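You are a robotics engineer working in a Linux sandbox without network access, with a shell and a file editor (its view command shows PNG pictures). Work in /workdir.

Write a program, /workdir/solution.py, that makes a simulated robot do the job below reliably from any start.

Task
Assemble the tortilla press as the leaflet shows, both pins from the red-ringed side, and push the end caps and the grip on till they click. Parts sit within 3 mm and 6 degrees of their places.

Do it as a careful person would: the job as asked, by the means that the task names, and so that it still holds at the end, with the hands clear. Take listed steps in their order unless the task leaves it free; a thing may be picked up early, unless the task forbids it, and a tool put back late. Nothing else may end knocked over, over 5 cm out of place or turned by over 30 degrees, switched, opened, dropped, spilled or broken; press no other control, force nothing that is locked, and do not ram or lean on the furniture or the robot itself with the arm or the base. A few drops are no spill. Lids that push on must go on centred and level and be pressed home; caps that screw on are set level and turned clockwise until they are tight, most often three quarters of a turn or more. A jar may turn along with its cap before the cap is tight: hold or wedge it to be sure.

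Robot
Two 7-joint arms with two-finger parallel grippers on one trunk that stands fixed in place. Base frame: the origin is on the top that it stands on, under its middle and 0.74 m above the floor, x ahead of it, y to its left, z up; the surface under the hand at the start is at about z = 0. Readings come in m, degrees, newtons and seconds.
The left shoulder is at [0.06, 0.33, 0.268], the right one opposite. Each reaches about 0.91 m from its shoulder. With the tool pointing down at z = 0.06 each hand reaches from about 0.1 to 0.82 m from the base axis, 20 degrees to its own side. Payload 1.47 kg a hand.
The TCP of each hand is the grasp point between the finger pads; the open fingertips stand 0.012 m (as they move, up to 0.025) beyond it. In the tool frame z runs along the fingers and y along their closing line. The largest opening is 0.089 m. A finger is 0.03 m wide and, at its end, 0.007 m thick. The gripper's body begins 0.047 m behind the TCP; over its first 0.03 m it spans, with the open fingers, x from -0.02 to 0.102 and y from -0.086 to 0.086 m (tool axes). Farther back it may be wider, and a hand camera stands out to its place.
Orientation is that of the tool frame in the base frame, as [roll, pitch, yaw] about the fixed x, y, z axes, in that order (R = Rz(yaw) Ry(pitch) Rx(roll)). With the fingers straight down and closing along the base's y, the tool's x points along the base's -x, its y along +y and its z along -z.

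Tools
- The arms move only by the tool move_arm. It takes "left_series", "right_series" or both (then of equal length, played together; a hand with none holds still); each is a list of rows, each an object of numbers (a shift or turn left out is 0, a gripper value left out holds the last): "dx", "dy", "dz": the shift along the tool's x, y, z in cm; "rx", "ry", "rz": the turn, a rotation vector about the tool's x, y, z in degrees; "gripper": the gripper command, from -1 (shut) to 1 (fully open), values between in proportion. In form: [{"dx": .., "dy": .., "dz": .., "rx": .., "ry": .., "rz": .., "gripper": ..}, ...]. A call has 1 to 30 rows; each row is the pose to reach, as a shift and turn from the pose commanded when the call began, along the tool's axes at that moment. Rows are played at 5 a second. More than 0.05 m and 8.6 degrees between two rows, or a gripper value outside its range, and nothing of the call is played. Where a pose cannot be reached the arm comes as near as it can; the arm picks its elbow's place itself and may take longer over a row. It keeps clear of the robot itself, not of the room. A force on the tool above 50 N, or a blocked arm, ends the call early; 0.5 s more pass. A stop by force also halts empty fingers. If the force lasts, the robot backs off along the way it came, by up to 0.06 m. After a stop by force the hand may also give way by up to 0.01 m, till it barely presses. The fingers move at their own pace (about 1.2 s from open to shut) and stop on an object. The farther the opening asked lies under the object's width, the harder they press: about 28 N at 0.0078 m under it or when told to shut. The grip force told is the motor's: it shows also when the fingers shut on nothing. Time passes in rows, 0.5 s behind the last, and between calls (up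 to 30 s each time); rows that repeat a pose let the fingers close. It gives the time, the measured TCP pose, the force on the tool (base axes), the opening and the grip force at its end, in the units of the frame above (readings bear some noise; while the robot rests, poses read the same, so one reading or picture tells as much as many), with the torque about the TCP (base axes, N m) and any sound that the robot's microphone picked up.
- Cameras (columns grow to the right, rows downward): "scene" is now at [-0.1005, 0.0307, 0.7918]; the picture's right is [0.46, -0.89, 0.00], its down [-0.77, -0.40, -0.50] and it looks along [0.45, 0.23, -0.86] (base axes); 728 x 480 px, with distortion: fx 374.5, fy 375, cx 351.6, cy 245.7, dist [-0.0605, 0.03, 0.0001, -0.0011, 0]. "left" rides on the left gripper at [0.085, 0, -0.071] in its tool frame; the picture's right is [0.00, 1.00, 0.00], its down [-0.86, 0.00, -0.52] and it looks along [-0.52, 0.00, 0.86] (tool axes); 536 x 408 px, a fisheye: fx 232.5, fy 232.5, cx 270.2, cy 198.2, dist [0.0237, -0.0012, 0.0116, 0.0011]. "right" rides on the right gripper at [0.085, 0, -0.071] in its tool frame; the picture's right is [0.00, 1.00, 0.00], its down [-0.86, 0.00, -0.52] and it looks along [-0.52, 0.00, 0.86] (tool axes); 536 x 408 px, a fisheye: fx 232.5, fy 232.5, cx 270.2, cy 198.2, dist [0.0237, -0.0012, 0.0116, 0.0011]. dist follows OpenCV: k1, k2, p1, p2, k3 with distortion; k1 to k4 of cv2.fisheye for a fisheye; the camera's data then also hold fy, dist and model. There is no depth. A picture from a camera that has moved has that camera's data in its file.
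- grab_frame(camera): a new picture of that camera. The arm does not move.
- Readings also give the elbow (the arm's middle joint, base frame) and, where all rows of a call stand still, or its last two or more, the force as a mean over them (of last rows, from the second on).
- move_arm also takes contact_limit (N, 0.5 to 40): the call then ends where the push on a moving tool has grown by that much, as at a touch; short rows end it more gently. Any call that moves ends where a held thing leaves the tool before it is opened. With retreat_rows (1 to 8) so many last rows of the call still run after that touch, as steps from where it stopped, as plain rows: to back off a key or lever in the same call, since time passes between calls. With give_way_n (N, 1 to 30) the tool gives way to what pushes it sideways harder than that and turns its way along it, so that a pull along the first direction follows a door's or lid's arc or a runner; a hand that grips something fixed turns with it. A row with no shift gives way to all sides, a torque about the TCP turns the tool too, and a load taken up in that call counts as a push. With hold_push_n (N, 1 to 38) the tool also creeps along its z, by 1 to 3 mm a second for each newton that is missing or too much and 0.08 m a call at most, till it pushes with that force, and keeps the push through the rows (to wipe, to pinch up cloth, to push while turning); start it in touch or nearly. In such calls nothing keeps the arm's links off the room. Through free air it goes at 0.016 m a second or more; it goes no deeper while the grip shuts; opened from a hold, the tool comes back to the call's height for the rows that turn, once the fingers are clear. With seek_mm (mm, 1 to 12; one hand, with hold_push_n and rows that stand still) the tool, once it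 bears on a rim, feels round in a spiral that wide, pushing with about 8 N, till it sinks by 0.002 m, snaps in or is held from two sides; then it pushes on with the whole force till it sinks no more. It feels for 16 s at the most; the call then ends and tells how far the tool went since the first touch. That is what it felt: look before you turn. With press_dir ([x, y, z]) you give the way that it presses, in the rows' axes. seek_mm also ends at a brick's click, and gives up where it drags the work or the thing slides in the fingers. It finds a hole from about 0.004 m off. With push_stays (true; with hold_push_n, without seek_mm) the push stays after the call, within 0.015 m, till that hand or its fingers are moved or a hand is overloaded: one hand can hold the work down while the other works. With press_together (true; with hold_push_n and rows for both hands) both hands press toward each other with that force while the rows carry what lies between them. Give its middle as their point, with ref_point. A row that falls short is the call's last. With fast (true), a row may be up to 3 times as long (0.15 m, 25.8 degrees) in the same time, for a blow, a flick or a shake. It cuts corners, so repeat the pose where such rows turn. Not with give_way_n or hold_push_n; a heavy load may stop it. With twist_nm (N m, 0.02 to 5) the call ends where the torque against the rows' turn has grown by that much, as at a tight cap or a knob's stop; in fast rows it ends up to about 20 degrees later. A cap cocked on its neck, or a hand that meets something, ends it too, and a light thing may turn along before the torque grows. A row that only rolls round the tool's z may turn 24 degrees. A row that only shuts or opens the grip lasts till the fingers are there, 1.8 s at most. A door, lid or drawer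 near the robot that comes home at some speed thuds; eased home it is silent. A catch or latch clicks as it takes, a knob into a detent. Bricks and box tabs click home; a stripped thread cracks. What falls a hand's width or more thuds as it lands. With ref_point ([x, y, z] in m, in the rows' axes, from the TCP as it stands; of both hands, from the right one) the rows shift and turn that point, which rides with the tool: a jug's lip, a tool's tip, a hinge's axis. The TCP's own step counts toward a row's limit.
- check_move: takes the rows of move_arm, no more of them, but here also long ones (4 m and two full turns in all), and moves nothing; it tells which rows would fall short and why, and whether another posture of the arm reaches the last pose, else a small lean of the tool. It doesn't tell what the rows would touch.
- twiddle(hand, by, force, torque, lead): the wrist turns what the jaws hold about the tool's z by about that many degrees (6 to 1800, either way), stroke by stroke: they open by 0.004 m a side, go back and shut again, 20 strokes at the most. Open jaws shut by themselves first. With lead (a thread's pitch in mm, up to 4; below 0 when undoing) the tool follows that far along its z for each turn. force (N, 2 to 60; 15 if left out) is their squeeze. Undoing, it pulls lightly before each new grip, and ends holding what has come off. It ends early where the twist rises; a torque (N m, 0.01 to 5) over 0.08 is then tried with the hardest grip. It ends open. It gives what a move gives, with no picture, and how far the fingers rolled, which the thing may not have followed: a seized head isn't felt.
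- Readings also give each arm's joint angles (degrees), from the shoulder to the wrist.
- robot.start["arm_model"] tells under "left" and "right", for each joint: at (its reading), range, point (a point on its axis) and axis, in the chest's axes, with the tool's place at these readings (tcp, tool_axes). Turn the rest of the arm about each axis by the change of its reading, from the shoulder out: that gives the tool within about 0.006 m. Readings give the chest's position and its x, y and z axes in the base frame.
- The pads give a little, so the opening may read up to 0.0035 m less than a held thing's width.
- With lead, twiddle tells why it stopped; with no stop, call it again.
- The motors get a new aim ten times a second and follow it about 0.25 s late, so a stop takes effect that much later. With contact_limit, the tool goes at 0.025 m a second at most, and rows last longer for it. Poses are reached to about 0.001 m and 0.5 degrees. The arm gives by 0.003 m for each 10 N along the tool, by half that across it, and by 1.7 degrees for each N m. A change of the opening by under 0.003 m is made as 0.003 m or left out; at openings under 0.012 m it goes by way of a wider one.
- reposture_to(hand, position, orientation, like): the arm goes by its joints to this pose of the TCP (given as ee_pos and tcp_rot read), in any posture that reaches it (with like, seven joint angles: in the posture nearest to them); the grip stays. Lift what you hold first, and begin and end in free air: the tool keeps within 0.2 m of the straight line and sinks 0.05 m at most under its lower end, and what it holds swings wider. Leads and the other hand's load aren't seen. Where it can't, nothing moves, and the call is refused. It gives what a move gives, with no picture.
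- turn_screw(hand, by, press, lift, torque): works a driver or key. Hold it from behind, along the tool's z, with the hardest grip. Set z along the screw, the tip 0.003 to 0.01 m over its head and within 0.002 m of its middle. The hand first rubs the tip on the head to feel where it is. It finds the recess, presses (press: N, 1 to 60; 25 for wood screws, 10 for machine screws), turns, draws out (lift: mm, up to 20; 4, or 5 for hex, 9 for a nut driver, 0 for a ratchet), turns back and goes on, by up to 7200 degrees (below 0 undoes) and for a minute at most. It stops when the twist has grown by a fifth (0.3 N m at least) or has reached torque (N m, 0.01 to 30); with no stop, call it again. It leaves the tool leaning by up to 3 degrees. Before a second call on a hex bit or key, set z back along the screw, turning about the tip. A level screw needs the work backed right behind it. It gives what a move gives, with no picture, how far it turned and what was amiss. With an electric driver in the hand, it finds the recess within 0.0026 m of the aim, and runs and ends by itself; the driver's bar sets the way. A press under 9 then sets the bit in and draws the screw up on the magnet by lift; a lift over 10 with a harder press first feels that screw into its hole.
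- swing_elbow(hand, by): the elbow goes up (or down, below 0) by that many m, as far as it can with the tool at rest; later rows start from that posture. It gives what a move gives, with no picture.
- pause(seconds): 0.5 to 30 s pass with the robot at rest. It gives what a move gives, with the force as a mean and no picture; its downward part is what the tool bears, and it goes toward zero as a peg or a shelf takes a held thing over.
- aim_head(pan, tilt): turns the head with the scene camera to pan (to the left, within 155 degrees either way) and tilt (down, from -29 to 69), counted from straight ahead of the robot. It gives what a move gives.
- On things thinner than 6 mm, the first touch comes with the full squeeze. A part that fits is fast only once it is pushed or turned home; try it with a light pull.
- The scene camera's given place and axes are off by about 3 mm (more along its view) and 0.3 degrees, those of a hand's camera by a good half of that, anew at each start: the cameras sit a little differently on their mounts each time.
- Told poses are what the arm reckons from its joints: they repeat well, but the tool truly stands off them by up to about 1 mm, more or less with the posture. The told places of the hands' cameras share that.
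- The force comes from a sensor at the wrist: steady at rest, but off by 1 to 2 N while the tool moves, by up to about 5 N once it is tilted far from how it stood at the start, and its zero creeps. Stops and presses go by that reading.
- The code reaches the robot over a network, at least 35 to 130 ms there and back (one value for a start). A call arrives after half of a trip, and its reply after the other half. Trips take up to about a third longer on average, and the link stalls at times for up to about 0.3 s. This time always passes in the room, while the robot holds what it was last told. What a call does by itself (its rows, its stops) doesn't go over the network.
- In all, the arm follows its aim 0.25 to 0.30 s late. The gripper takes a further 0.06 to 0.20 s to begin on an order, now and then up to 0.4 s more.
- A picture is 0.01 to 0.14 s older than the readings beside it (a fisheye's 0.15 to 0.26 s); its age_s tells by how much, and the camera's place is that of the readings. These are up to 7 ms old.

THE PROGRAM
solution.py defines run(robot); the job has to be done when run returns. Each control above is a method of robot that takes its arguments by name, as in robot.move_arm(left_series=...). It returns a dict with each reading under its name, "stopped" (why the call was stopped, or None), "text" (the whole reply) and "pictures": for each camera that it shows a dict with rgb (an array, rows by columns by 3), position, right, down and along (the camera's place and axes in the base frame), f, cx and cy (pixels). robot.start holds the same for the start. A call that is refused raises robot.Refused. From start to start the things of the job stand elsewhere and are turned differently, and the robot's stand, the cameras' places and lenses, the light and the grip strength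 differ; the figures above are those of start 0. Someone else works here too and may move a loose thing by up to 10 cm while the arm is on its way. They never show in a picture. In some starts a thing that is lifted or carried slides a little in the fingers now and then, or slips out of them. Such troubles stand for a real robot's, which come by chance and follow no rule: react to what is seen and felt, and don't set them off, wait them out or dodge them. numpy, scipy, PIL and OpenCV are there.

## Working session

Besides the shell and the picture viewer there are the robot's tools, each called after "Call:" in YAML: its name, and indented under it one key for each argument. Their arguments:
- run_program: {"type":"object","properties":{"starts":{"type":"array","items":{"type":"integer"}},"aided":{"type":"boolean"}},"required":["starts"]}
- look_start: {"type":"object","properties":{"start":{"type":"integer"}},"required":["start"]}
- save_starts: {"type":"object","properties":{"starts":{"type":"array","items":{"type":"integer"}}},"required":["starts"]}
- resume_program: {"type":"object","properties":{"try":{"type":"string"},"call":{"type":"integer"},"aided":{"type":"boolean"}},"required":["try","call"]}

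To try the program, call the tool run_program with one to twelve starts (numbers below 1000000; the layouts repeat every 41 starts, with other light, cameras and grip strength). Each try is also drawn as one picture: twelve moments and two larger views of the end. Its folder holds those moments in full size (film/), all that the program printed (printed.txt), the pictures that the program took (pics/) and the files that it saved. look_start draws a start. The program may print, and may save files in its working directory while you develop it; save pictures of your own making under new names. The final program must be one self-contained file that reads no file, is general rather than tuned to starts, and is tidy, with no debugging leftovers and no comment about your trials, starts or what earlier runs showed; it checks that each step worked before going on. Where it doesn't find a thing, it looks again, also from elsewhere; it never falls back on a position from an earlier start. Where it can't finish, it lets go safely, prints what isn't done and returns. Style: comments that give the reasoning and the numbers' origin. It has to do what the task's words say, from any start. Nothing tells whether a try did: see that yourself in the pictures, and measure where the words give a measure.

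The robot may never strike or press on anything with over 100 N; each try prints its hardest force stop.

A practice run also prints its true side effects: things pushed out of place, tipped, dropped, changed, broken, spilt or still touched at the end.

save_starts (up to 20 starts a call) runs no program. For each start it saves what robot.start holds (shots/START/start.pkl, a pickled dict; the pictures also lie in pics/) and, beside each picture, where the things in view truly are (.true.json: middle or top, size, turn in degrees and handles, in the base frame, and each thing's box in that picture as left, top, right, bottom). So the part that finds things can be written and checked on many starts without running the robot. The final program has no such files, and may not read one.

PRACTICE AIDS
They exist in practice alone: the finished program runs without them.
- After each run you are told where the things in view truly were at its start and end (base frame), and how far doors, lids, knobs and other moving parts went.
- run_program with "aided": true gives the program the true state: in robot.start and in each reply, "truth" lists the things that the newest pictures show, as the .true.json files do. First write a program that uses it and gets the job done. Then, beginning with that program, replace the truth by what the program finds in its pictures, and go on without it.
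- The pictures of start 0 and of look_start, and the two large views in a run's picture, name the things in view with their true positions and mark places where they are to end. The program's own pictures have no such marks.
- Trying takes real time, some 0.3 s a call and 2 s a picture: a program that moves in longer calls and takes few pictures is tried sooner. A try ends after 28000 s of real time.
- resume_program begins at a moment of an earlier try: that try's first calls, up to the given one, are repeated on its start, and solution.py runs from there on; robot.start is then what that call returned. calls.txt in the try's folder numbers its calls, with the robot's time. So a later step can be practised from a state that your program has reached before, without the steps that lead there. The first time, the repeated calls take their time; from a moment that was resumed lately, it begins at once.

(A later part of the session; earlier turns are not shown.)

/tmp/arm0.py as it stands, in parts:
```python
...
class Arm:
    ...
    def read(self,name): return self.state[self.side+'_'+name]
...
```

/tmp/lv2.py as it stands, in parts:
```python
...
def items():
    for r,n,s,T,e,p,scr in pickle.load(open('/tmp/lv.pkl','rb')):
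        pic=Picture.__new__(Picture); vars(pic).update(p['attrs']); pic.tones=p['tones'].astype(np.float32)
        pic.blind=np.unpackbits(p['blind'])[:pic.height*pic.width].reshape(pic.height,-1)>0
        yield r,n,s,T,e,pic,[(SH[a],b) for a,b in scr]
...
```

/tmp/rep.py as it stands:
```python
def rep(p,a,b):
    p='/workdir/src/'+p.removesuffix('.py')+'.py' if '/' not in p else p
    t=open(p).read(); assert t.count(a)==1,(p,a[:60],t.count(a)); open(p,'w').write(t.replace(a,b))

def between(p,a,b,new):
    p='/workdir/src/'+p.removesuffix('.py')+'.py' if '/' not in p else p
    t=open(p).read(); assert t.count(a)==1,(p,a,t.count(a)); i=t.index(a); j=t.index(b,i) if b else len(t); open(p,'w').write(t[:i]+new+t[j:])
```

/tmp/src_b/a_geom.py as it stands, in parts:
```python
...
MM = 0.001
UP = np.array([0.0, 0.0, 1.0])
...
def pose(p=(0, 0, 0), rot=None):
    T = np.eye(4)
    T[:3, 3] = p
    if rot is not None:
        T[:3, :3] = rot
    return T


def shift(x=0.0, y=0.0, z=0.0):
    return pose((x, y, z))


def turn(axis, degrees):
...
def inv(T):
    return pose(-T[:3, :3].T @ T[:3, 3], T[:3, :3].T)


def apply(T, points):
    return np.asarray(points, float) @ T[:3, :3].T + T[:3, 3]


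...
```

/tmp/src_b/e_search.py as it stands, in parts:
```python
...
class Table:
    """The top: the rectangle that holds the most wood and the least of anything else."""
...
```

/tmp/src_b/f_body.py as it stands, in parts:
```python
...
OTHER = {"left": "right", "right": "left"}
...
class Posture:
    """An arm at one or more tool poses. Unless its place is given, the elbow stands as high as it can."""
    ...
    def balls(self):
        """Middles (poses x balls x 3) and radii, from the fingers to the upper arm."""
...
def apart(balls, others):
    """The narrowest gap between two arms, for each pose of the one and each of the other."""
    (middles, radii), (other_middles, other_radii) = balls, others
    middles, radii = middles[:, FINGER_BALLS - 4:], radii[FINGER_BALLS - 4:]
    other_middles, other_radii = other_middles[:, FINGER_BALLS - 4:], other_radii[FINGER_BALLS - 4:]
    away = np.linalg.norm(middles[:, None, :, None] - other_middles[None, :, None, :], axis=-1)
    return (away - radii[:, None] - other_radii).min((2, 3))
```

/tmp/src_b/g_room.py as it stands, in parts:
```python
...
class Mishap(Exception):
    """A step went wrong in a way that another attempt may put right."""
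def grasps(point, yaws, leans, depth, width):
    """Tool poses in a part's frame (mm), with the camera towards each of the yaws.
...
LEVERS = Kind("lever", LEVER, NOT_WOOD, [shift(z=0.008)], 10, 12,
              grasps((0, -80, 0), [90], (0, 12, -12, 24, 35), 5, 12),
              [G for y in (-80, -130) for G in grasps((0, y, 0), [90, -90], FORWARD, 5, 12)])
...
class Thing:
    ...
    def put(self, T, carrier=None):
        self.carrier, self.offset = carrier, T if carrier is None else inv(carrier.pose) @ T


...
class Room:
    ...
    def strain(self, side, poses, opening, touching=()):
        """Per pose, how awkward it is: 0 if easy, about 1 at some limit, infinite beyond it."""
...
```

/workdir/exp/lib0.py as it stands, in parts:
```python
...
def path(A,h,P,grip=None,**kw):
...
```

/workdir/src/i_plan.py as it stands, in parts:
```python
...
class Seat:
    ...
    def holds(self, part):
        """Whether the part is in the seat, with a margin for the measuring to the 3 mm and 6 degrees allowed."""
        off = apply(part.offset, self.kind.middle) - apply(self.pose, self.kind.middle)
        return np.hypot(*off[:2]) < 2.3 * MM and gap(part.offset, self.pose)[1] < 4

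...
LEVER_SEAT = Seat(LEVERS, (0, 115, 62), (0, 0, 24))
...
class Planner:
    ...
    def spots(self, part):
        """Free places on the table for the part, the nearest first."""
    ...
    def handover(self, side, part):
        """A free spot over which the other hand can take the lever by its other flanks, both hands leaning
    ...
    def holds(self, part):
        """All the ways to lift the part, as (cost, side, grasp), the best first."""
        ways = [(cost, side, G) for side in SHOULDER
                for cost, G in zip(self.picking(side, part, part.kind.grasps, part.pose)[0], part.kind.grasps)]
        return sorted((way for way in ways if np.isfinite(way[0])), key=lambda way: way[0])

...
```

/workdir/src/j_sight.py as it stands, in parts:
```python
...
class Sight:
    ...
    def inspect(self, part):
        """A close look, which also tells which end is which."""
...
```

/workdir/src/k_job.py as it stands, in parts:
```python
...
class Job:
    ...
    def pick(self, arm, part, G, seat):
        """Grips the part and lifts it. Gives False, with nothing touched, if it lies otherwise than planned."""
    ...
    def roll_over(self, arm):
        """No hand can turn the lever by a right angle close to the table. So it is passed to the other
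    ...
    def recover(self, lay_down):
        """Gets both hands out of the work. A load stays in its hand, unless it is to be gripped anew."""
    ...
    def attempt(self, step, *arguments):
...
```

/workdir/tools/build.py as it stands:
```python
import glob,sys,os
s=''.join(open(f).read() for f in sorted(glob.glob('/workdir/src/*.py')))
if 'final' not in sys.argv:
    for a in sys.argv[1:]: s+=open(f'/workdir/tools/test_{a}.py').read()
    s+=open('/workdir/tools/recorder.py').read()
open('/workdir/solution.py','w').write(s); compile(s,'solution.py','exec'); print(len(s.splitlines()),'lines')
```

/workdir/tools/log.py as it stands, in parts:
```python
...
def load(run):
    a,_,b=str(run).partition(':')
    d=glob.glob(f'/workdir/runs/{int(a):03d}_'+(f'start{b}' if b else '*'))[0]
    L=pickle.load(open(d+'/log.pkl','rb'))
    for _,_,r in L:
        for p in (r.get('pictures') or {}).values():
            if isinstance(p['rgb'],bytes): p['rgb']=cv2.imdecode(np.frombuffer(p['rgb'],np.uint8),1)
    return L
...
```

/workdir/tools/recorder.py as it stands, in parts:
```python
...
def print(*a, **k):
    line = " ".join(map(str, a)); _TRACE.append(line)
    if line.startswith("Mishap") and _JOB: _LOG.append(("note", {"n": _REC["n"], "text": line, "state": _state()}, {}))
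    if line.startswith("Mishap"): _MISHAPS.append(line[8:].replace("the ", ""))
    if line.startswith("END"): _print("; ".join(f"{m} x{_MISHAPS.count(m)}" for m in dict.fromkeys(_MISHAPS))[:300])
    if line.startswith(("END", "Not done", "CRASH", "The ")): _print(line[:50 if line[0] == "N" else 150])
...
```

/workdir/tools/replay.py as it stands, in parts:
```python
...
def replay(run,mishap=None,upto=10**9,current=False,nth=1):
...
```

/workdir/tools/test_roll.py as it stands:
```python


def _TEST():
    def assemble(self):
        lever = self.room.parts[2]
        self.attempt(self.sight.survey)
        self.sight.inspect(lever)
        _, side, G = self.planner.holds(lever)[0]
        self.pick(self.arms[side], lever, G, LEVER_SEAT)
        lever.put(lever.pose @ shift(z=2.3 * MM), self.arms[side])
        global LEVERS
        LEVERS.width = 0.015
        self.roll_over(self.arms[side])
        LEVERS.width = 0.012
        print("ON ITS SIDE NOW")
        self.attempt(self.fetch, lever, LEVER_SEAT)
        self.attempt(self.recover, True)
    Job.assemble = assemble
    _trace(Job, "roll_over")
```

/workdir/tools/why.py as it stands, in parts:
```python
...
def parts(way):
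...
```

```bash
cd /workdir; cat src/j_sight.py
```

```text
# ----------------------------------------------------------------------------
# Looking: finding the things, and measuring them again before each use
# ----------------------------------------------------------------------------

# The share of a thing's edges that must show where they should: to find it, and to know it again.
# Plain parts show nearly all of theirs; on the base, metal often stands against metal.
FOUND = {BASES: 0.45, PLATES: 0.6, LINERS: 0.75, LEVERS: 0.6, GRIPS: 0.75, PINS: 0.6, CAPS: 0.75}
KNOWN = {BASES: 0.45, PLATES: 0.6, LINERS: 0.7, LEVERS: 0.4, GRIPS: 0.7, PINS: 0.6, CAPS: 0.78}


class Sight:
    def __init__(self, link, room, arms):
        self.link, self.room, self.arms = link, room, arms
        self.mounts = {side: np.eye(4) for side in arms}
        self.finger_views = {side: [] for side in arms}

    def picture(self, camera, data):
        """A picture with its camera's true place, and with the robot's own body masked out.
        Its `near` twin is for what the hand holds, which nothing but that hand can hide."""
        picture = Picture(data)
        if camera in self.arms:
            self.arms[camera].pose = picture.frame @ inv(CAMERA)
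            self.calibrate(self.arms[camera], data)
            picture.frame = picture.frame @ self.mounts[camera]
            picture.cover(apply(self.arms[camera].pose, piece) for piece in hand_outline(self.arms[camera].opening))
        picture.near = copy.copy(picture)
        for arm in self.arms.values():
            middles, radii = arm.posture.balls()
            first = -6 if arm.side == camera else 0
            picture.cover_balls(middles[0, first:], radii[first:])
            picture.cover(apply(shift(*SHOULDER[arm.side][:2]), solid.corners) for solid in COLUMN.solids)
        picture.cover(solid.corners for solid in POLE.solids)
        return picture

    def calibrate(self, arm, data):
        """The cameras sit up to 3 mm off on their mounts. The open fingers show by how much."""
        views, nominal = self.finger_views[arm.side], pose(CAMERA[:3, 3])
        if arm.opening > OPEN - 0.5 * MM and len(views) < 5:
            views.append(Picture(data, CAMERA))
            seen = Fit(FINGER_EDGES, nominal, views, (2, 2, 2, 0.17, 0.17, 0.17), 16).pose
            self.mounts[arm.side] = inv(CAMERA) @ nominal @ inv(seen) @ CAMERA

    def look(self, camera):
        return self.picture(camera, self.link.call("grab_frame", camera=camera)["pictures"][camera])

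    def look_round(self):
        pictures = []
        for pan in (-45, 0, 45):
            self.link.call("aim_head", pan=pan, tilt=60)
            pictures.append(self.look("scene"))
        return pictures

    def view(self, points, normal, height):
        """Takes a hand that holds nothing large to where it sees the most of a face at these points, and looks."""
        options, aim = [], points.mean(0) * (1, 1, 0) + height * UP
        offsets = np.linspace(-1, 1, 5) * (0.08 + height)
        poses = np.array([upright(aim + (x, y, 0), yaw) for x in offsets for y in offsets for yaw in range(0, 360, 30)])
        for side, arm in self.arms.items():
            if arm.gripping and (arm.load is None or arm.load.kind in (LINERS, PLATES)):
                continue
            lens, posture, gain = copy.copy(self.finger_views[side][0]), Posture(side, poses), []
            lens.cover(hand_outline(OPEN))
            for T in poses:
                lens.frame = T @ CAMERA
                gain.append(np.mean(np.sqrt(lens.density(points, normal)) * lens.shows(lens.project(points), border=40)))
            cost = (self.room.strain(side, poses, OPEN) + np.abs(posture.roll - arm.posture.roll[0]) / 400
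                    + np.linalg.norm(poses[:, :3, 3] - arm.pose[:3, 3], axis=1) - 25 * (height + 0.07) * np.array(gain))
            if arm.other.gripping:
                cost += 2
                cost[apart(posture.balls(), arm.other.posture.balls())[:, 0] < 0.04] = np.inf
            options += [(c, side, T) for c, T, g in zip(cost, poses, gain) if np.isfinite(c) and g > 0]
        for _ in range(4):
            if not options:
                break
            _, side, T = min(options, key=lambda option: option[0])
            with contextlib.suppress(Mishap):
                self.arms[side].go(T, None if self.arms[side].gripping else OPEN)
                return self.look(side)
            options = [option for option in options if option[1] != side or gap(option[2], T)[0] > 0.02]
        return None

    def fill_in(self, pictures, sought=None):
        """Adds the hands' views of those stretches of the table that the pictures miss or show too small:
        of the wide ones, or, for a thing that is still sought, of every nook."""
        room, table = self.room, self.room.table
        points = Plan([], table.frame, table.half, 0.01).points
        wanted = np.min([np.linalg.norm((points - s)[..., :2], axis=-1) for s in SHOULDER.values()], 0) < 0.75
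        if sought:
            screens = self.screens([sought])
            wanted &= room.distance(points, [sought]) > 0.01
        else:
            screens = [(LEAFLET, room.leaflet.pose)]
            wanted &= room.distance(points, room.parts + [room.base, room.rest]) > 0.03
            wanted &= apply(inv(room.leaflet.pose), points)[..., 1] < 0
        for _ in range(8 if sought else 5):
            # A cap needs some 6 pixels across to be noticed.
            wanted &= Plan(pictures, table.frame, table.half, 0.01, screens).density < 0.08
            if not ndimage.binary_erosion(wanted, np.ones((1, 1) if sought else (3, 3))).any():
                break
            unseen = ndimage.gaussian_filter(wanted.astype(float), 5) * wanted
            near = wanted & (np.linalg.norm(points - points.reshape(-1, 3)[unseen.argmax()], axis=-1) < 0.15)
            pictures = pictures + list(filter(None, [self.view(points[near][::3], UP, 0.2)]))
            wanted &= ~near
        return pictures

    def survey(self):
        room = self.room
        pictures = [self.picture(camera, data) for camera, data in self.link.robot.start["pictures"].items()]
        pictures += self.look_round()
        room.table = Table(pictures)
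        room.leaflet.put(find_leaflet(pictures, room.table).pose)
        room.table.face(room.leaflet.pose)
        missing = self.search([room.base] + room.parts, self.fill_in(pictures))
        for thing in missing:
            self.find(thing)
        self.place_rest()

    def place_rest(self):
        """The rest, wood on wood, hardly shows. It stands under the shafts of the two pins, 59 mm apart."""
        a, b = (part for part in self.room.parts if part.kind is PINS)
        if a.carrier is b.carrier is None and abs(np.linalg.norm(a.middle - b.middle) - 0.059) < 0.01:
            yaw = heading(a.middle - b.middle) + 90
            yaw += 180 * (abs(wrap(yaw - yaw_of(a.pose + b.pose))) > 90)
            self.room.rest.put(flat(*(a.middle + b.middle)[:2] / 2, yaw) @ pose(-PINS.middle))

    def screens(self, but):
        return [(t.shape, t.pose) for t in self.room.things if t not in but and t is not self.room.rest]

    def search(self, things, pictures, around=None):
        """Looks for things all over the table, or within 0.14 m of a point. Gives those not found."""
        room, missing = self.room, list(things)
        frame, half = room.table.frame, room.table.half + 0.05
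        if around is not None:
            frame, half = shift(*around[:2]), (0.3, 0.3)
        # The large things go first, to be masked out for the small ones. The three discs look alike
        # from afar, so each disc goes to the thing whose edges it fits best.
        for kinds in ((BASES, PLATES, LINERS), (LEVERS,), (GRIPS,), (PINS,), (CAPS,)):
            offers, unknown = [], missing + [t for t in room.parts if t.carrier in missing]
            for kind in kinds:
                if any(thing.kind is kind for thing in missing):
                    plan = Plan(pictures, frame @ shift(z=kind.level), half, screens=self.screens(unknown))
                    allowed = np.minimum(room.table.inside(plan.points),
                                         LEAFLET.distance(apply(inv(room.leaflet.pose), plan.points), 0.05)) > 0.02
                    if around is not None:
                        allowed &= np.linalg.norm((plan.points - around)[..., :2], axis=-1) < 0.14
                    offers += self.offers(kind, plan, allowed, pictures, self.screens(missing))
            taken = []
            for _, kind, T in sorted(offers, key=lambda offer: -offer[0]):
                thing = next((t for t in missing if t.kind is kind), None)
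                if thing and all(np.linalg.norm(apply(T, kind.middle) - t.middle) > 0.6 * t.kind.size for t in taken):
                    thing.put(T)
                    thing.inspected = kind in (LINERS, PLATES)
                    missing.remove(thing)
                    taken.append(thing)
        return missing

    def stances(self, kind, spot):
        """One view hardly tells a pin's height. It is on the rest, unless that is known to stand elsewhere."""
        rest = self.room.rest
        if kind is PINS and (rest.offset is None or np.linalg.norm(
                np.abs(apply(inv(rest.pose), spot))[:2] - (0.008, 0.029)) < 0.02):
            return [1]
        return range(len(kind.stances))

    def offers(self, kind, plan, allowed, pictures, screens):
        small = kind in (PINS, CAPS)
        for score, x, y, yaws in plan.matches(kind.shape, kind.middle, kind.colour, allowed, 3, 360 if small else 6):
            if score > 0.25:
                poses = [kind.lying(x, y, yaw, stance) for stance in self.stances(kind, (x, y, 0))
                         for yaw in (range(0, 360, 30) if small else [*yaws[:3], yaws[0] + 180])]
                best = max(pictures, key=lambda p: Edges(p, kind.shape, poses[0], 1, screens).weight.sum())
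                fit = max((Fit(kind.shape, T, [best], (6, 6, 0, 0, 0, 10), 8, screens, level(T @ pose(kind.middle)))
                           for T in poses), key=lambda fit: fit.score)
                if fit.score > FOUND[kind]:
                    yield score * fit.score, kind, fit.pose

    def find(self, thing, picture=None):
        """Finds a thing that isn't where it was: nearby first, then anywhere, from all sides."""
        thing.inspected = False
        if thing.offset is not None:
            around = thing.middle
            if picture and not self.search([thing], [picture], around):
                return
            picture = self.view(around + 0.06 * ring("z", (0, 0, 0), 0, 1, 8), UP, 0.2)
            if picture and not self.search([thing], [picture], around):
                return
        pictures = self.fill_in(self.look_round())
        if self.search([thing], pictures) and self.search([thing], self.fill_in(pictures, thing)):
            raise Mishap(f"the {thing.name} is nowhere to be seen")

    def track(self, thing, picture, tight, loose, pivot=None, guesses=(), doubt=1):
        """Measures a thing again. It is taken to be within `tight` of its last pose, unless it fits clearly
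        better within `loose`: one view can't tell all freedoms apart. Guesses (pose, reach, the gain that they
        need) are tried if both fit badly, or if that pose was a rough one. Tells whether the thing is there,
        or None if too little of its place shows or a poor score exceeds `doubt`."""
        screens, known = self.screens([thing]), KNOWN[thing.kind]
        pivot = level(thing.pose @ pose(thing.kind.middle)) if pivot is None else pivot
        # Looking far for edges, a faint one may be taken over by a strong neighbour.
        near, far = (Fit(thing.shape, thing.pose, [picture], tight, reach, screens, pivot) for reach in (2, 6))
        best = far if far.score > near.score + 0.03 else near
        if best.count < 12:
            return None
        for T, reach, gain in itertools.chain([(thing.pose, 16, 0.05)], guesses):
            fit = Fit(thing.shape, T, [picture], loose, reach, screens, pivot)
            if fit.score > best.score + gain and fit.count > 0.5 * best.count:
                best = fit
            if best.score > known + 0.15 and thing.inspected:
                break
        if best.score > known:
            thing.put(self.endwise(picture, best.pose, screens) if thing.kind is LEVERS else best.pose, thing.carrier)
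            return True
        return None if best.score > doubt else False

    def endwise(self, picture, T, screens):
        """The lever's long edges fit anywhere along it, and the gleam on its eye can pass for the bar's end.
        So it is slid along with only the edges across it counting. To move it takes 2.5 more of their samples."""
        def evidence(slid):
            edges = Edges(picture, LEVER, slid, 2, screens)
            crosswise = edges.weight * (np.abs(LEVER.tangents[edges.index, 1]) < 0.7)
            return crosswise @ (np.minimum(edges.pull(slid, 0.9)[2], 1) - 0.3)

        shifts = np.arange(-24, 25) * 0.75 * MM
        found = np.array([evidence(T @ shift(0, by)) for by in shifts])
        return T @ shift(0, shifts[found.argmax()]) if found.max() > found[22:27].max() + 2.5 else T

    def track_base(self, picture):
        """Once the plate hides most of the base, what lies on it helps to find it again."""
        base = self.room.base
        riders = self.room.press[1:]

        def guesses():
            yield Fit(BASE, base.pose, [picture], (8, 8, 0, 0, 0, 4), 16, self.screens(self.room.press),
                      riders=[(part.shape, part.offset) for part in riders]).pose, 8, 0.05
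            for x, y, yaw in itertools.product((0, -0.006, 0.006), (0, -0.006, 0.006), (0, -2.5, 2.5)):
                yield base.pose @ flat(x, y, yaw), 4, 0.05

        # A plate held over it shades the few edges that still show. A base that has moved scores under 0.2.
        shaded = any(arm.load and arm.load.kind is PLATES for arm in self.arms.values())
        found = self.track(base, picture, (1.5, 1.5, 0.3, 0, 0, 0.5), (8, 8, 0.3, 0, 0, 4), guesses=guesses(),
                           doubt=0.3 if shaded else 1)
        # It stands on the table; its measured height only takes up the camera's own error.
        base.put(flat(*base.pose[:2, 3], yaw_of(base.pose), np.clip(base.pose[2, 3], -0.8 * MM, 0.8 * MM)))
        return found

    def track_load(self, arm, picture):
        """The jaws centre a part and square it, but between them its weight may make it sink and tip.
        A pin's or a cap's tipping hardly shows from above, so it is only believed on strong evidence."""
        part = arm.load
        pads = level(arm.pose @ shift(z=fingertip(arm.opening) - 0.008))
        guesses = ((pads @ shift(z=-sunk * MM) @ turn("y", tipped) @ inv(pads) @ part.pose, 8, 0.1)
                   for tipped in ([0] if part.kind is CAPS else (0, 7, -7, 14, -14, 22, -22, 32)) for sunk in (0, 6, 12))
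        # Flat flanks lie truer in the pads than a picture can tell.
        askew = 0 if part.kind in (PLATES, LINERS) else 0.5
        return self.track(part, picture.near, (0.4, 0.3, 0.7, 0, 0.5, askew),
                          (1, 0.5, 6, 0, 1.5 if part.kind in (PINS, CAPS) else 6, 2 * askew), pads, guesses)

    def hole(self, picture, T):
        """How much darker the middle of the end face at T is than its rim; None if it doesn't show."""
        inner, outer = (apply(T, np.vstack([ring("x", (0, 0, 0), 0, r, 12) for r in radii]) * MM)
                        for radii in ((1, 2.5), (7, 8)))
        if T[:3, 0] @ unit(picture.frame[:3, 3] - T[:3, 3]) < 0.35 or not picture.shows(picture.project(outer)).all():
            return None
        inner, outer = (np.median(picture.sample(picture.tones, picture.project(p))[:, 0]) for p in (inner, outer))
        return 1 - (inner + 3) / (outer + 3)

    def roundness(self, picture, T):
        """How much the tone varies across the lever where its spigot would be: on the flat bar it doesn't."""
        points = [[(x, y, 5.5) for x in range(-3, 4)] for y in range(-222, -181, 5)]
        tones = picture.sample(picture.tones, picture.project(apply(T, np.array(points) * MM)))
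        return np.median(np.linalg.norm(tones.std(1), axis=-1)) / (tones[..., 0].mean() + 20)

    def open_end(self, part, picture):
        """Caps and the grip are alike at both ends but for the hole, and a cap is about as long as it is thick.
        So each end is looked at in turn, till the hole shows: its middle is 0.4 to 0.8 darker than its rim."""
        def refit(T):
            return Fit(part.shape, T, [picture], (2, 2, 0, 0, 0, 4), 8, self.screens([part])).pose

        ends = [refit(part.kind.turned(part.pose, a)) for a in ((0, 180, 90, 270) if part.kind is CAPS else (0, 180))]
        darkness = [self.hole(picture, T) for T in ends]
        for k, T in enumerate(ends):
            if darkness[k] is None and max(d or 0 for d in darkness) < 0.45:
                picture = self.view(T[None, :3, 3], T[:3, 0], 0.07)
                if picture:
                    ends[k] = refit(T)
                    darkness[k] = self.hole(picture, ends[k])
        return ends[int(np.argmax([0.25 if d is None else d for d in darkness]))]

    def inspect(self, part):
        """A close look, which also tells which end is which."""
        for _ in range(3):
            picture = self.view(apply(part.pose, part.shape.hull), UP, 0.06 + 0.4 * np.ptp(part.shape.hull, axis=0).max())
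            before = part.middle
            if picture is None or self.search([part], [picture], before):
                self.find(part)
                picture = None
            elif np.linalg.norm(part.middle - before) < 0.03:
                break
        if picture and part.kind in (CAPS, GRIPS):
            part.put(self.open_end(part, picture))
        elif picture and part.kind is LEVERS:
            part.put(max((part.pose, LEVERS.turned(part.pose, 180)), key=lambda T: self.roundness(picture, T)))
        elif picture and part.kind is BASES:
            self.track_base(picture)
        elif part.kind is PINS:
            self.place_rest()
        part.inspected = True
```

```bash
cd /workdir; export OMP_NUM_THREADS=1 OPENBLAS_NUM_THREADS=1; cat tools/log.py; python3 - <<'E'
import pickle
L=pickle.load(open('runs/022_start38/log.pkl','rb'))
n=0
for name,kw,r in L:
    if name in('track','note'): continue
    t=r.get('truth')
    s=''
    if t:
        for x in t if isinstance(t,list) else t.values():
            if 'plate' in str(x.get('name')) or 'lever' in str(x.get('name')): s+=f" {x.get('name')} {x.get('middle') or x.get('top')}"
    print(n,name,r.get('time_s'),r.get('left_ee_pos'),s[:200]); n+=1
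E
```

```text
import pickle,sys,glob,cv2,numpy as np
def load(run):
    a,_,b=str(run).partition(':')
    d=glob.glob(f'/workdir/runs/{int(a):03d}_'+(f'start{b}' if b else '*'))[0]
    L=pickle.load(open(d+'/log.pkl','rb'))
    for _,_,r in L:
        for p in (r.get('pictures') or {}).values():
            if isinstance(p['rgb'],bytes): p['rgb']=cv2.imdecode(np.frombuffer(p['rgb'],np.uint8),1)
    return L
def calls(L): return [x for x in L if x[0] not in('track','note')]
if __name__=='__main__':
    C=calls(load(sys.argv[1]))
    for i in range(int(sys.argv[2]),min(len(C),int(sys.argv[3])+1)):
        n,kw,r=C[i]
        side='left' if 'left_series' in kw or kw.get('hand')=='left' else 'right'
        if n=='move_arm':
            rows=kw[side+'_series']; l=rows[-1]
            print(i,side[0],len(rows),[round(v,2) for v in l.values()],{k:v for k,v in kw.items() if 'series' not in k},'->',r.get(side+'_ee_pos'),r.get(side+'_tcp_rot'),'w',r.get(side+'_opening'),r.get(side+'_grasp_force'),'F',r.get(side+'_wrist_force'),r.get('time_s'),(r.get('stopped') or '')[:60],r.get('heard') or '', r.get(side+'_joint angles') if len(sys.argv)>4 else '')
        else: print(i,n,kw)
0 start 0.0 [0.0684, 0.7305, 0.2504]  pressing plate None press lever None lever grip None
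1 aim_head 2.1 [0.0684, 0.7305, 0.2504]  pressing plate None press lever None lever grip None
2 grab_frame None None  pressing plate None press lever None lever grip None
3 aim_head 3.8 [0.0684, 0.7305, 0.2504]  pressing plate None press lever None lever grip None
4 grab_frame None None  pressing plate None press lever None lever grip None
5 aim_head 5.5 [0.0684, 0.7305, 0.2504]  pressing plate None press lever None lever grip None
6 grab_frame None None  pressing plate None press lever None lever grip None
7 move_arm 11.9 [0.5405, 0.7836, 0.2012]  pressing plate None press lever None lever grip None
8 grab_frame None None  pressing plate None press lever None lever grip None
9 move_arm 24.1 [0.227, 0.5883, 0.1567]  pressing plate None press lever None lever grip None
10 grab_frame None None  pressing plate None press lever None lever grip None
11 move_arm 29.8 [0.2013, 0.5921, 0.0781]  pressing plate None press lever None lever grip None
12 grab_frame None None  pressing plate None press lever None lever grip None
13 move_arm 33.2 [0.2021, 0.5936, 0.0286]  pressing plate None press lever None lever grip None
14 move_arm 34.7 [0.202, 0.5936, 0.0285]  pressing plate None press lever None lever grip None
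15 move_arm 35.5 [0.2021, 0.5936, 0.0285]  pressing plate None press lever None lever grip None
16 move_arm 36.9 [0.2025, 0.5933, 0.0738]  pressing plate None press lever None lever grip None
17 move_arm 41.8 [0.2025, 0.5932, 0.0735]  pressing plate None press lever None lever grip None
18 move_arm 43.7 [0.346, 0.4726, 0.0858]  pressing plate None press lever None lever grip None
```

```bash
cd /workdir; export OMP_NUM_THREADS=1 OPENBLAS_NUM_THREADS=1; python3 - <<'E'
import pickle
L=pickle.load(open('runs/022_start38/log.pkl','rb'))
n=0
for name,kw,r in L:
    if name in('track','note'): continue
    t=r.get('truth')
    s=''
    if t:
        for x in t:
            if x['name'] in('pressing plate','press lever'): s+=f" {x['name']} {[v for k,v in x.items() if k in ('centre','center','mid','position','pos','middle_m','at')] or list(x.items())[1]}"
    print(n,name,r.get('time_s'),r.get('left_ee_pos'),s[:200]); n+=1
E
python3 tools/log.py 22:38 15 18; ls runs/022_start38; ls /workdir/runs/022_start38/* | head -30
```

```text
0 start 0.0 [0.0684, 0.7305, 0.2504]  pressing plate [[0.256, 0.479, 0.013]] press lever [[0.219, 0.593, 0.008]]
1 aim_head 2.1 [0.0684, 0.7305, 0.2504]  pressing plate [[0.256, 0.479, 0.013]] press lever [[0.219, 0.593, 0.008]]
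2 grab_frame None None  pressing plate [[0.256, 0.479, 0.013]] press lever [[0.219, 0.593, 0.008]]
3 aim_head 3.8 [0.0684, 0.7305, 0.2504]  pressing plate [[0.256, 0.479, 0.013]] press lever [[0.219, 0.593, 0.008]]
4 grab_frame None None  pressing plate [[0.256, 0.479, 0.013]] press lever [[0.219, 0.593, 0.008]]
5 aim_head 5.5 [0.0684, 0.7305, 0.2504]  pressing plate [[0.256, 0.479, 0.013]] press lever [[0.219, 0.593, 0.008]]
6 grab_frame None None  pressing plate [[0.256, 0.479, 0.013]] press lever [[0.219, 0.593, 0.008]]
7 move_arm 11.9 [0.5405, 0.7836, 0.2012]  pressing plate [[0.256, 0.479, 0.013]] press lever [[0.219, 0.593, 0.008]]
8 grab_frame None None  pressing plate [[0.256, 0.479, 0.013]] press lever [[0.219, 0.593, 0.008]]
9 move_arm 24.1 [0.227, 0.5883, 0.1567]  pressing plate [[0.256, 0.479, 0.013]] press lever [[0.219, 0.593, 0.008]]
10 grab_frame None None  pressing plate [[0.256, 0.479, 0.013]] press lever [[0.219, 0.593, 0.008]]
11 move_arm 29.8 [0.2013, 0.5921, 0.0781]  pressing plate [[0.256, 0.479, 0.013]] press lever [[0.219, 0.593, 0.008]]
12 grab_frame None None  pressing plate [[0.256, 0.479, 0.013]] press lever [[0.219, 0.593, 0.008]]
13 move_arm 33.2 [0.2021, 0.5936, 0.0286]  pressing plate [[0.164, 0.456, 0.013]] press lever [[0.219, 0.593, 0.008]]
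14 move_arm 34.7 [0.202, 0.5936, 0.0285]  pressing plate [[0.164, 0.456, 0.013]] press lever [[0.219, 0.594, 0.008]]
15 move_arm 35.5 [0.2021, 0.5936, 0.0285]  pressing plate [[0.164, 0.456, 0.013]] press lever [[0.219, 0.594, 0.008]]
16 move_arm 36.9 [0.2025, 0.5933, 0.0738]  pressing plate [[0.164, 0.456, 0.013]] press lever [[0.219, 0.594, 0.053]]
17 move_arm 41.8 [0.2025, 0.5932, 0.0735]  pressing plate [[0.164, 0.456, 0.013]] press lever [[0.219, 0.593, 0.053]]
18 move_arm 43.7 [0.346, 0.4726, 0.0858]  pressing plate [[0.164, 0.456, 0.013]] press lever [[0.305, 0.555, 0.009]]
15 l 1 [0.0, 0.0, 0.0, 0.0, 0.0, 0.0] {} -> [0.2021, 0.5936, 0.0285] [-179.8, -0.2, 0.1] w 0.012 28.2 F [-0.3, 0.0, 0.4] 35.5   
16 l 4 [0.0, 0.0, -4.5, 0.0, 0.0, 0.0] {} -> [0.2025, 0.5933, 0.0738] [-179.8, -0.2, 0.1] w 0.012 27.7 F [-0.2, -0.3, -1.5] 36.9   
17 r 18 [-1.96, -47.82, 7.84, -0.13, -0.04, 105.07] {} -> [0.4073, -0.4238, 0.2797] [179.9, -0.4, 75.2] w 0.0888 0.0 F [0.0, -0.1, 0.2] 41.8   
18 l 30 [-5.21, 76.27, -4.92, 35.27, -35.01, -84.52] {} -> [0.346, 0.4726, 0.0858] [-168.4, -0.3, 22.7] w 0.0 20.3 F [-0.8, 0.0, 0.0] 43.7 stopped in row 7 (left hand): the held thing left the tool;   
calls.txt
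film
film.png
log.pkl
pics
printed.txt
solution.py
trace.txt
/workdir/runs/022_start38/calls.txt
/workdir/runs/022_start38/film.png
/workdir/runs/022_start38/log.pkl
/workdir/runs/022_start38/printed.txt
/workdir/runs/022_start38/solution.py
/workdir/runs/022_start38/trace.txt

/workdir/runs/022_start38/film:
00_0s.png
01_2s.png
02_4s.png
03_4s.png
04_6s.png
05_12s.png
06_24s.png
07_30s.png
08_35s.png
09_35s.png
10_42s.png
11_44s.png

/workdir/runs/022_start38/pics:
000_left.json
000_left.png
000_right.json
000_right.png
000_scene.json
000_scene.png
002_scene.json
002_scene.png
```

```bash
cd /workdir; export OMP_NUM_THREADS=1 OPENBLAS_NUM_THREADS=1; cat tools/replay.py; cat tools/rep.py; cat src/f_body.py | sed -n 1,115p
```

```text
"""Replays a run's calls to its own solution.py (or the current src). Stops at the k-th Mishap made; gives the frames."""
import sys,glob; sys.path.insert(0,'/workdir/tools')
from log import *
class Stop(BaseException): pass
class Fake:
    class Refused(Exception): pass
    def __init__(s,C,upto): s.C,s.k,s.start,s.upto=C,0,C[0][2],upto
    def __getattr__(s,name):
        def call(**kw):
            s.k+=1
            if s.k>=len(s.C) or s.k>s.upto: raise Stop('end')
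            if s.C[s.k][0]!=name: raise Stop(f'diverged at {s.k}: {name} vs {s.C[s.k][0]}')
            if 'refused' in s.C[s.k][2]: raise s.Refused(s.C[s.k][2]['refused'])
            return s.C[s.k][2]
        return call
def replay(run,mishap=None,upto=10**9,current=False,nth=1):
    a,b=run.split(':'); ns={'__name__':'sol'}
    src=''.join(open(f).read() for f in sorted(glob.glob('/workdir/src/*.py'))) if current else open(f'/workdir/runs/{int(a):03d}_start{b}/solution.py').read().split('# ---- development only')[0]
    exec(compile(src,'sol','exec'),ns); ns['print']=lambda *a,**k:None
    count=[0]
    def init(self,text):
        Exception.__init__(self,text)
        if mishap and mishap in text and not {'view','retire'}&{f.function for f in __import__('inspect').stack(0)}:
            count[0]+=1
            if count[0]==nth: raise Stop(text)
    ns['Mishap'].__init__=init
    robot=Fake(calls(load(run)),upto); job=ns['Job'](robot); frames={}
    try: job.assemble()
    except Stop as e:
        print('stopped at call',robot.k,e); tb=e.__traceback__
        while tb: frames[tb.tb_frame.f_code.co_name]=dict(tb.tb_frame.f_locals); tb=tb.tb_next
    np.set_printoptions(precision=3,suppress=True,linewidth=200)
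    return ns,job,frames

def rep(p,a,b):
    p='/workdir/src/'+p.removesuffix('.py')+'.py' if '/' not in p else p
    t=open(p).read(); assert t.count(a)==1,(p,a[:60],t.count(a)); open(p,'w').write(t.replace(a,b))

def between(p,a,b,new):
    p='/workdir/src/'+p.removesuffix('.py')+'.py' if '/' not in p else p
    t=open(p).read(); assert t.count(a)==1,(p,a,t.count(a)); i=t.index(a); j=t.index(b,i) if b else len(t); open(p,'w').write(t[:i]+new+t[j:])


# ----------------------------------------------------------------------------
# The robot's own body (lengths from its arm_model; girths from its pictures, rounded up)
# ----------------------------------------------------------------------------

SHOULDER = {"left": np.array([0.06, 0.33, 0.268]), "right": np.array([0.06, -0.33, 0.268])}
OTHER = {"left": "right", "right": "left"}
OPEN = 0.0889               # the widest opening
UPPER_ARM, FOREARM = 0.2977, 0.3512
FOREARM_KINK = np.radians(12.75)    # between the forearm's tube and the line from elbow to wrist
COLUMN = Shape([lathe("z", (0, 0, 0), [(0, 66), (20, 66)], "white", 12),
                lathe("z", (0, 0, 0), [(20, 50), (190, 50)], "white", 12),
                lathe("z", (0, 0, 0), [(190, 60), (230, 72), (330, 72)], "white", 12)], (), 50)
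POLE = Shape([lathe("z", (0, 0, 0), [(0, 56), (40, 56)], "black", 12),
              box((-130, 65), (-25, 25), (0, 100), "black"),
              Solid([ring("z", (x, 0, 0), z, 30, 12) for x, z in ((0, 40), (-150, 700))], "black")], (), 50)

# A hand's camera in its tool frame, and the outline of the wide open fingers as it sees them (mm).
CAMERA = pose((0.085, 0, -0.0703), turn("y", -31.164)[:3, :3] @ turn("z", 90)[:3, :3])
FINGER_EDGES = Shape([], [edge for s in (1, -1) for ends in (
    [(-15, 44.75, -20), (-15, 44.8, 9)], [(-12, 44.7, 11.5), (11, 44.7, 11.5)], [(15, 47, 11.23), (15, 50.2, 11.23)],
    [(15, 52.2, 3), (15, 52.2, 10)], [(15, 53.3, -19), (15, 52.6, -3)])
    for edge in mark(np.multiply(ends, (1, s, 1)) - CAMERA[:3, 3] / MM, (1, 0, -1))], 1.0)


def fingertip(opening):
    """How far the fingertips stand beyond the TCP: they swing on links of 55 mm."""
    return np.sqrt(0.055 ** 2 - (opening / 2 - 0.009) ** 2) - 0.030


def upright(p, yaw, lean=0.0):
    """A tool pose with the fingers down and the camera towards yaw; leaning lowers the camera."""
    return pose(p) @ turn("z", yaw) @ turn("y", lean) @ turn("x", 180)


def hand_balls(opening):
    """Balls (x, y, z, radius) that fill the hand, in the tool frame. The fingers' come first."""
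    h, t = opening / 2 / MM, fingertip(opening) / MM
    half = [(x, h + 4, t - back, 4.5) for x in (-11, 0, 11) for back in (4, 13, 24)]
    half += [(x, h + 9, t - 23, 8) for x in (-6, 6)]
    half += [(x, h + 11, t - 44, 15) for x in (-7, 7)]
    half += [(0, 0.75 * h + 22, 0.75 * t - 55, 22), (0, h / 2 + 35, t / 2 - 66, 27), (0, 15, -84, 42), (0, 12, -115, 45)]
    balls = [(x, s * y, z, r) for x, y, z, r in half for s in (1, -1)]
    balls += [(82, 0, -72, 28), (62, 0, -105, 28), (45, 0, -135, 28), (0, 0, -155, 50), (0, 0, -200, 50),
              (0, 0, -247, 52)]
    return np.array(balls) * MM


def hand_outline(opening):
    """Convex pieces (points in the tool frame) of what a hand's camera sees of its own hand."""
    h, t = opening / 2 / MM, fingertip(opening) / MM
    pad = [(x, h + y, t - back) for x in (-15, 15) for y in (0, 8) for back in (0, 36)]
    back = [(x, h + y, t - back) for x in (-12, 12) for y in (4, 15) for back in (17, 40)]
    knuckle = [(x, h + y, t - back) for x in (-16, 16) for y, back in ((4, 36), (8, 31), (20, 33), (4, 50))]
    link = knuckle + [(x, y, -62) for x in (-16, 16) for y in (h / 2 + 4, 44 + h / 2)]
    pieces = [np.array(piece) * (1, s, 1) for piece in (pad, back, link) for s in (1, -1)]
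    pieces += [np.array([(x, y, z) for x, z in ((20, -47), (60, -90)) for y in (k, k + 20)])
               for k in range(-60, 60, 20)]
    return [piece * MM for piece in pieces]


FINGER_BALLS, HAND_BALLS = 26, len(hand_balls(OPEN))
ARM_BALLS = HAND_BALLS + 10


class Posture:
    """An arm at one or more tool poses. Unless its place is given, the elbow stands as high as it can."""

    def __init__(self, side, poses, opening=OPEN, elbow=None):
        self.poses = np.reshape(poses, (-1, 4, 4))
        self.shoulder, self.opening = SHOULDER[side], opening
        x, z, tcp = self.poses[:, :3, 0], self.poses[:, :3, 2], self.poses[:, :3, 3]
        # The wrist's middle lies 247 mm behind the TCP and 76 mm aside, towards the elbow.
        top = tcp - 0.247 * z
        out = unit(across((top - self.shoulder) * (1, 1, 0), z))
        for _ in range(3):
            self.wrist = top - 0.076 * out
            line = unit(self.wrist - self.shoulder)
            span = dot(self.wrist - self.shoulder, line)
            cos = np.clip((UPPER_ARM ** 2 + span ** 2 - FOREARM ** 2) / (2 * UPPER_ARM * span), -1, 1)
            self.elbow = self.shoulder + UPPER_ARM * (cos * line + np.sqrt(1 - cos ** 2) * unit(across(UP, line)))
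            if elbow is not None:
                self.elbow = np.tile(elbow, (len(z), 1))
            self.tube = unit(self.wrist - self.elbow)
            outer = unit(across(self.elbow - self.shoulder, self.tube))
            self.tube = np.cos(FOREARM_KINK) * self.tube - np.sin(FOREARM_KINK) * outer
            bent = across(self.tube, z)
            out = unit(bent) * np.where(dot(bent, out) < 0, -1, 1)
        self.span = span[:, 0]
        self.bend = np.degrees(np.arctan2(dot(self.tube, out), dot(self.tube, z)))[:, 0]
        self.roll = np.degrees(np.arctan2(dot(np.cross(x, out), z), dot(x, out)))[:, 0]

    def slack(self):
        """How far (m) each pose is inside the reach. The arm stretches to 0.649 m and folds to 0.132 m
        from shoulder to wrist, and a wrist that is nearly straight would spin round."""
        return np.minimum(np.minimum(0.640 - self.span, self.span - 0.150), (self.bend - 10) * 0.004)

    def balls(self):
        """Middles (poses x balls x 3) and radii, from the fingers to the upper arm."""
        hand = hand_balls(self.opening)
        middles = hand[:, :3] @ self.poses[:, :3, :3].transpose(0, 2, 1) + self.poses[:, None, :3, 3]
        links = [self.wrist - back * self.tube for back in (0, 0.07, 0.14, 0.21, 0.28)]
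        links += [self.shoulder + share * (self.elbow - self.shoulder) for share in (1, 0.75, 0.5, 0.25, 0)]
        radii = [0.06, 0.06, 0.055, 0.055, 0.065, 0.09, 0.07, 0.07, 0.085, 0.10]
        return np.concatenate([middles, np.stack(links, 1)], 1), np.r_[hand[:, 3], radii]


def apart(balls, others):
    """The narrowest gap between two arms, for each pose of the one and each of the other."""
    (middles, radii), (other_middles, other_radii) = balls, others
    middles, radii = middles[:, FINGER_BALLS - 4:], radii[FINGER_BALLS - 4:]
    other_middles, other_radii = other_middles[:, FINGER_BALLS - 4:], other_radii[FINGER_BALLS - 4:]
    away = np.linalg.norm(middles[:, None, :, None] - other_middles[None, :, None, :], axis=-1)
    return (away - radii[:, None] - other_radii).min((2, 3))
```

```bash
cd /workdir; export OMP_NUM_THREADS=1 OPENBLAS_NUM_THREADS=1; cat > /tmp/h.py <<'E'
import sys; sys.path.insert(0,'/workdir/tools')
from replay import *
ns,job,fr=replay('22:30',None,62)
globals().update({k:v for k,v in ns.items() if k not in('print','__name__')})
print(fr.keys())
E
cat > /tmp/h2.py <<'E'
import sys; sys.path.insert(0,'/workdir/tools')
from replay import *
import itertools,pickle
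L=load('22:30')
st=[kw for n,kw,r in L if n=='note'][0]['state']
ns={'__name__':'sol'}; exec(''.join(open(f).read() for f in sorted(glob.glob('/workdir/src/*.py'))),ns)
globals().update({k:v for k,v in ns.items() if k not in('__name__',)})
np.set_printoptions(precision=3,suppress=True,linewidth=200)
room=Room()
for t,(n,T,c,i) in zip([room.leaflet,room.rest,room.base]+room.parts,st['things']): t.put(T) if T is not None else None
room.table=Table.__new__(Table); room.table.frame,room.table.half=st['table']
print(vars(room.table))
lever=room.parts[2]
class A: pass
a=A(); a.pose=st['arms']['right'][0]; lever.put(lever.pose,a)
pl=Planner(room)
G=inv(lever.offset); print(G)
side,other,opening='right','left',LEVERS.opening
y = apply(G, 0.02 * UP)[1] / MM; print(y)
takes = grasps((0, y - 55 if y > -100 else y + 55, 0), [90, -90], [0], 5, 12)
for places in pl.spots(lever):
    for roll, H in itertools.product((45, -45), takes):
        held, taken = (pose(0.1 * UP) @ places @ turn("y", angle) for angle in (-roll, roll))
        costs = room.strain(side, held @ G, opening) + room.strain(other, [taken @ H, taken @ H @ shift(z=-0.05)], opening).max(0)
        k=costs.argmin()
        if np.isfinite(costs[k]): print(len(places),roll,np.isfinite(costs).sum(),costs[k],apart(Posture(side, held[k]@G, opening).balls(), Posture(other, taken[k]@H, opening).balls()))
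E
python3 /tmp/h2.py 2>&1 | tail -50
```

```text
{'frame': array([[ 0.707,  0.707,  0.   ,  0.368],
       [-0.707,  0.707,  0.   , -0.199],
       [ 0.   ,  0.   ,  1.   ,  0.   ],
       [ 0.   ,  0.   ,  0.   ,  1.   ]]), 'half': array([0.654, 0.426])}
[[-0.     1.     0.     0.   ]
 [ 0.978 -0.     0.208 -0.085]
 [ 0.208  0.    -0.978  0.025]
 [ 0.     0.     0.     1.   ]]
-80.69474883693971
25 45 1 1.531798154164774 [[0.008]]
25 45 1 1.2414876081193096 [[0.008]]
18 45 1 0.0 [[0.008]]
18 45 1 0.0 [[0.008]]
15 -45 1 0.6718849295676064 [[0.008]]
15 -45 1 0.9898304960357749 [[0.008]]
```

```bash
cd /workdir; export OMP_NUM_THREADS=1 OPENBLAS_NUM_THREADS=1; python3 - <<'E'
exec(open('/workdir/tools/rep.py').read())
between('i_plan','        G, other, opening = inv(part.offset), OTHER[side], part.kind.opening','    def holds(self, part):\n        """All the ways',
'''        G, other, opening = inv(part.offset), OTHER[side], part.kind.opening
        # The fingers are 30 mm wide; they keep 25 or 35 mm apart on the bar.
        y = apply(G, 0.02 * UP)[1] / MM
        takes = [H for by in (55, 65) for H in grasps((0, y - by if y > -100 else y + by, 0), [90, -90], [0], 5, 12)]
        best = (np.inf,)
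        for places in self.spots(part):
            for roll, H, height in itertools.product((45, -45), takes, (0.1, 0.16)):
                held, taken = (pose(height * UP) @ places @ turn("y", angle) for angle in (-roll, roll))
                costs = self.room.strain(side, held @ G, opening) + self.room.strain(
                    other, [taken @ H, taken @ H @ shift(z=-0.05)], opening).max(0)
                for k in np.argsort(costs)[:3]:
                    giving, taking = held[k] @ G, taken[k] @ H
                    if costs[k] < best[0] and apart(Posture(side, giving, opening).balls(),
                                                    Posture(other, taking, opening).balls()) > 0.01:
                        best = costs[k], giving, taking, taken[k]
            if best[0] < 0.5:
                break
        if not np.isfinite(best[0]):
            raise Mishap("the hands can't meet to turn the lever")
        return best[1:]

''')
E
cat >> /tmp/h2.py <<'E'
import time; t=time.time(); print(pl.handover('right',lever), time.time()-t)
E
python3 /tmp/h2.py 2>&1 | tail -14
python3 - <<'E'
t=open('/workdir/tools/test_roll.py').read()
t=t.replace('''        self.sight.inspect(lever)
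        _, side, G = self.planner.holds(lever)[0]
        self.pick(self.arms[side], lever, G, LEVER_SEAT)
        lever.put(lever.pose @ shift(z=2.3 * MM), self.arms[side])
        global LEVERS
        LEVERS.width = 0.015
        self.roll_over(self.arms[side])
        LEVERS.width = 0.012
''','''        def first():
            LEVERS.width = 0.012
            self.recover(True)
            self.sight.inspect(lever)
            _, side, G = self.planner.holds(lever)[0]
            if not self.pick(self.arms[side], lever, G, LEVER_SEAT): raise Mishap("moved")
            lever.put(lever.pose @ shift(z=2.3 * MM), self.arms[side])
            LEVERS.width = 0.015
            self.roll_over(self.arms[side])
        self.attempt(first)
        LEVERS.width = 0.012
''')
open('/workdir/tools/test_roll.py','w').write(t)
E
python3 tools/build.py
```

```text
18 45 1 0.0 [[0.008]]
18 45 1 0.0 [[0.008]]
15 -45 1 0.6718849295676064 [[0.008]]
15 -45 1 0.9898304960357749 [[0.008]]
(array([[-0.978,  0.   , -0.208,  0.283],
       [-0.147,  0.707,  0.692, -0.48 ],
       [ 0.147,  0.707, -0.692,  0.126],
       [ 0.   ,  0.   ,  0.   ,  1.   ]]), array([[-1.   ,  0.   , -0.   ,  0.344],
       [ 0.   ,  0.707, -0.707, -0.448],
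       [-0.   , -0.707, -0.707,  0.122],
       [ 0.   ,  0.   ,  0.   ,  1.   ]]), array([[ 0.   , -1.   ,  0.   ,  0.198],
       [ 0.707,  0.   ,  0.707, -0.462],
       [-0.707,  0.   ,  0.707,  0.108],
       [ 0.   ,  0.   ,  0.   ,  1.   ]])) 0.31227707862854004
2147 lines
```

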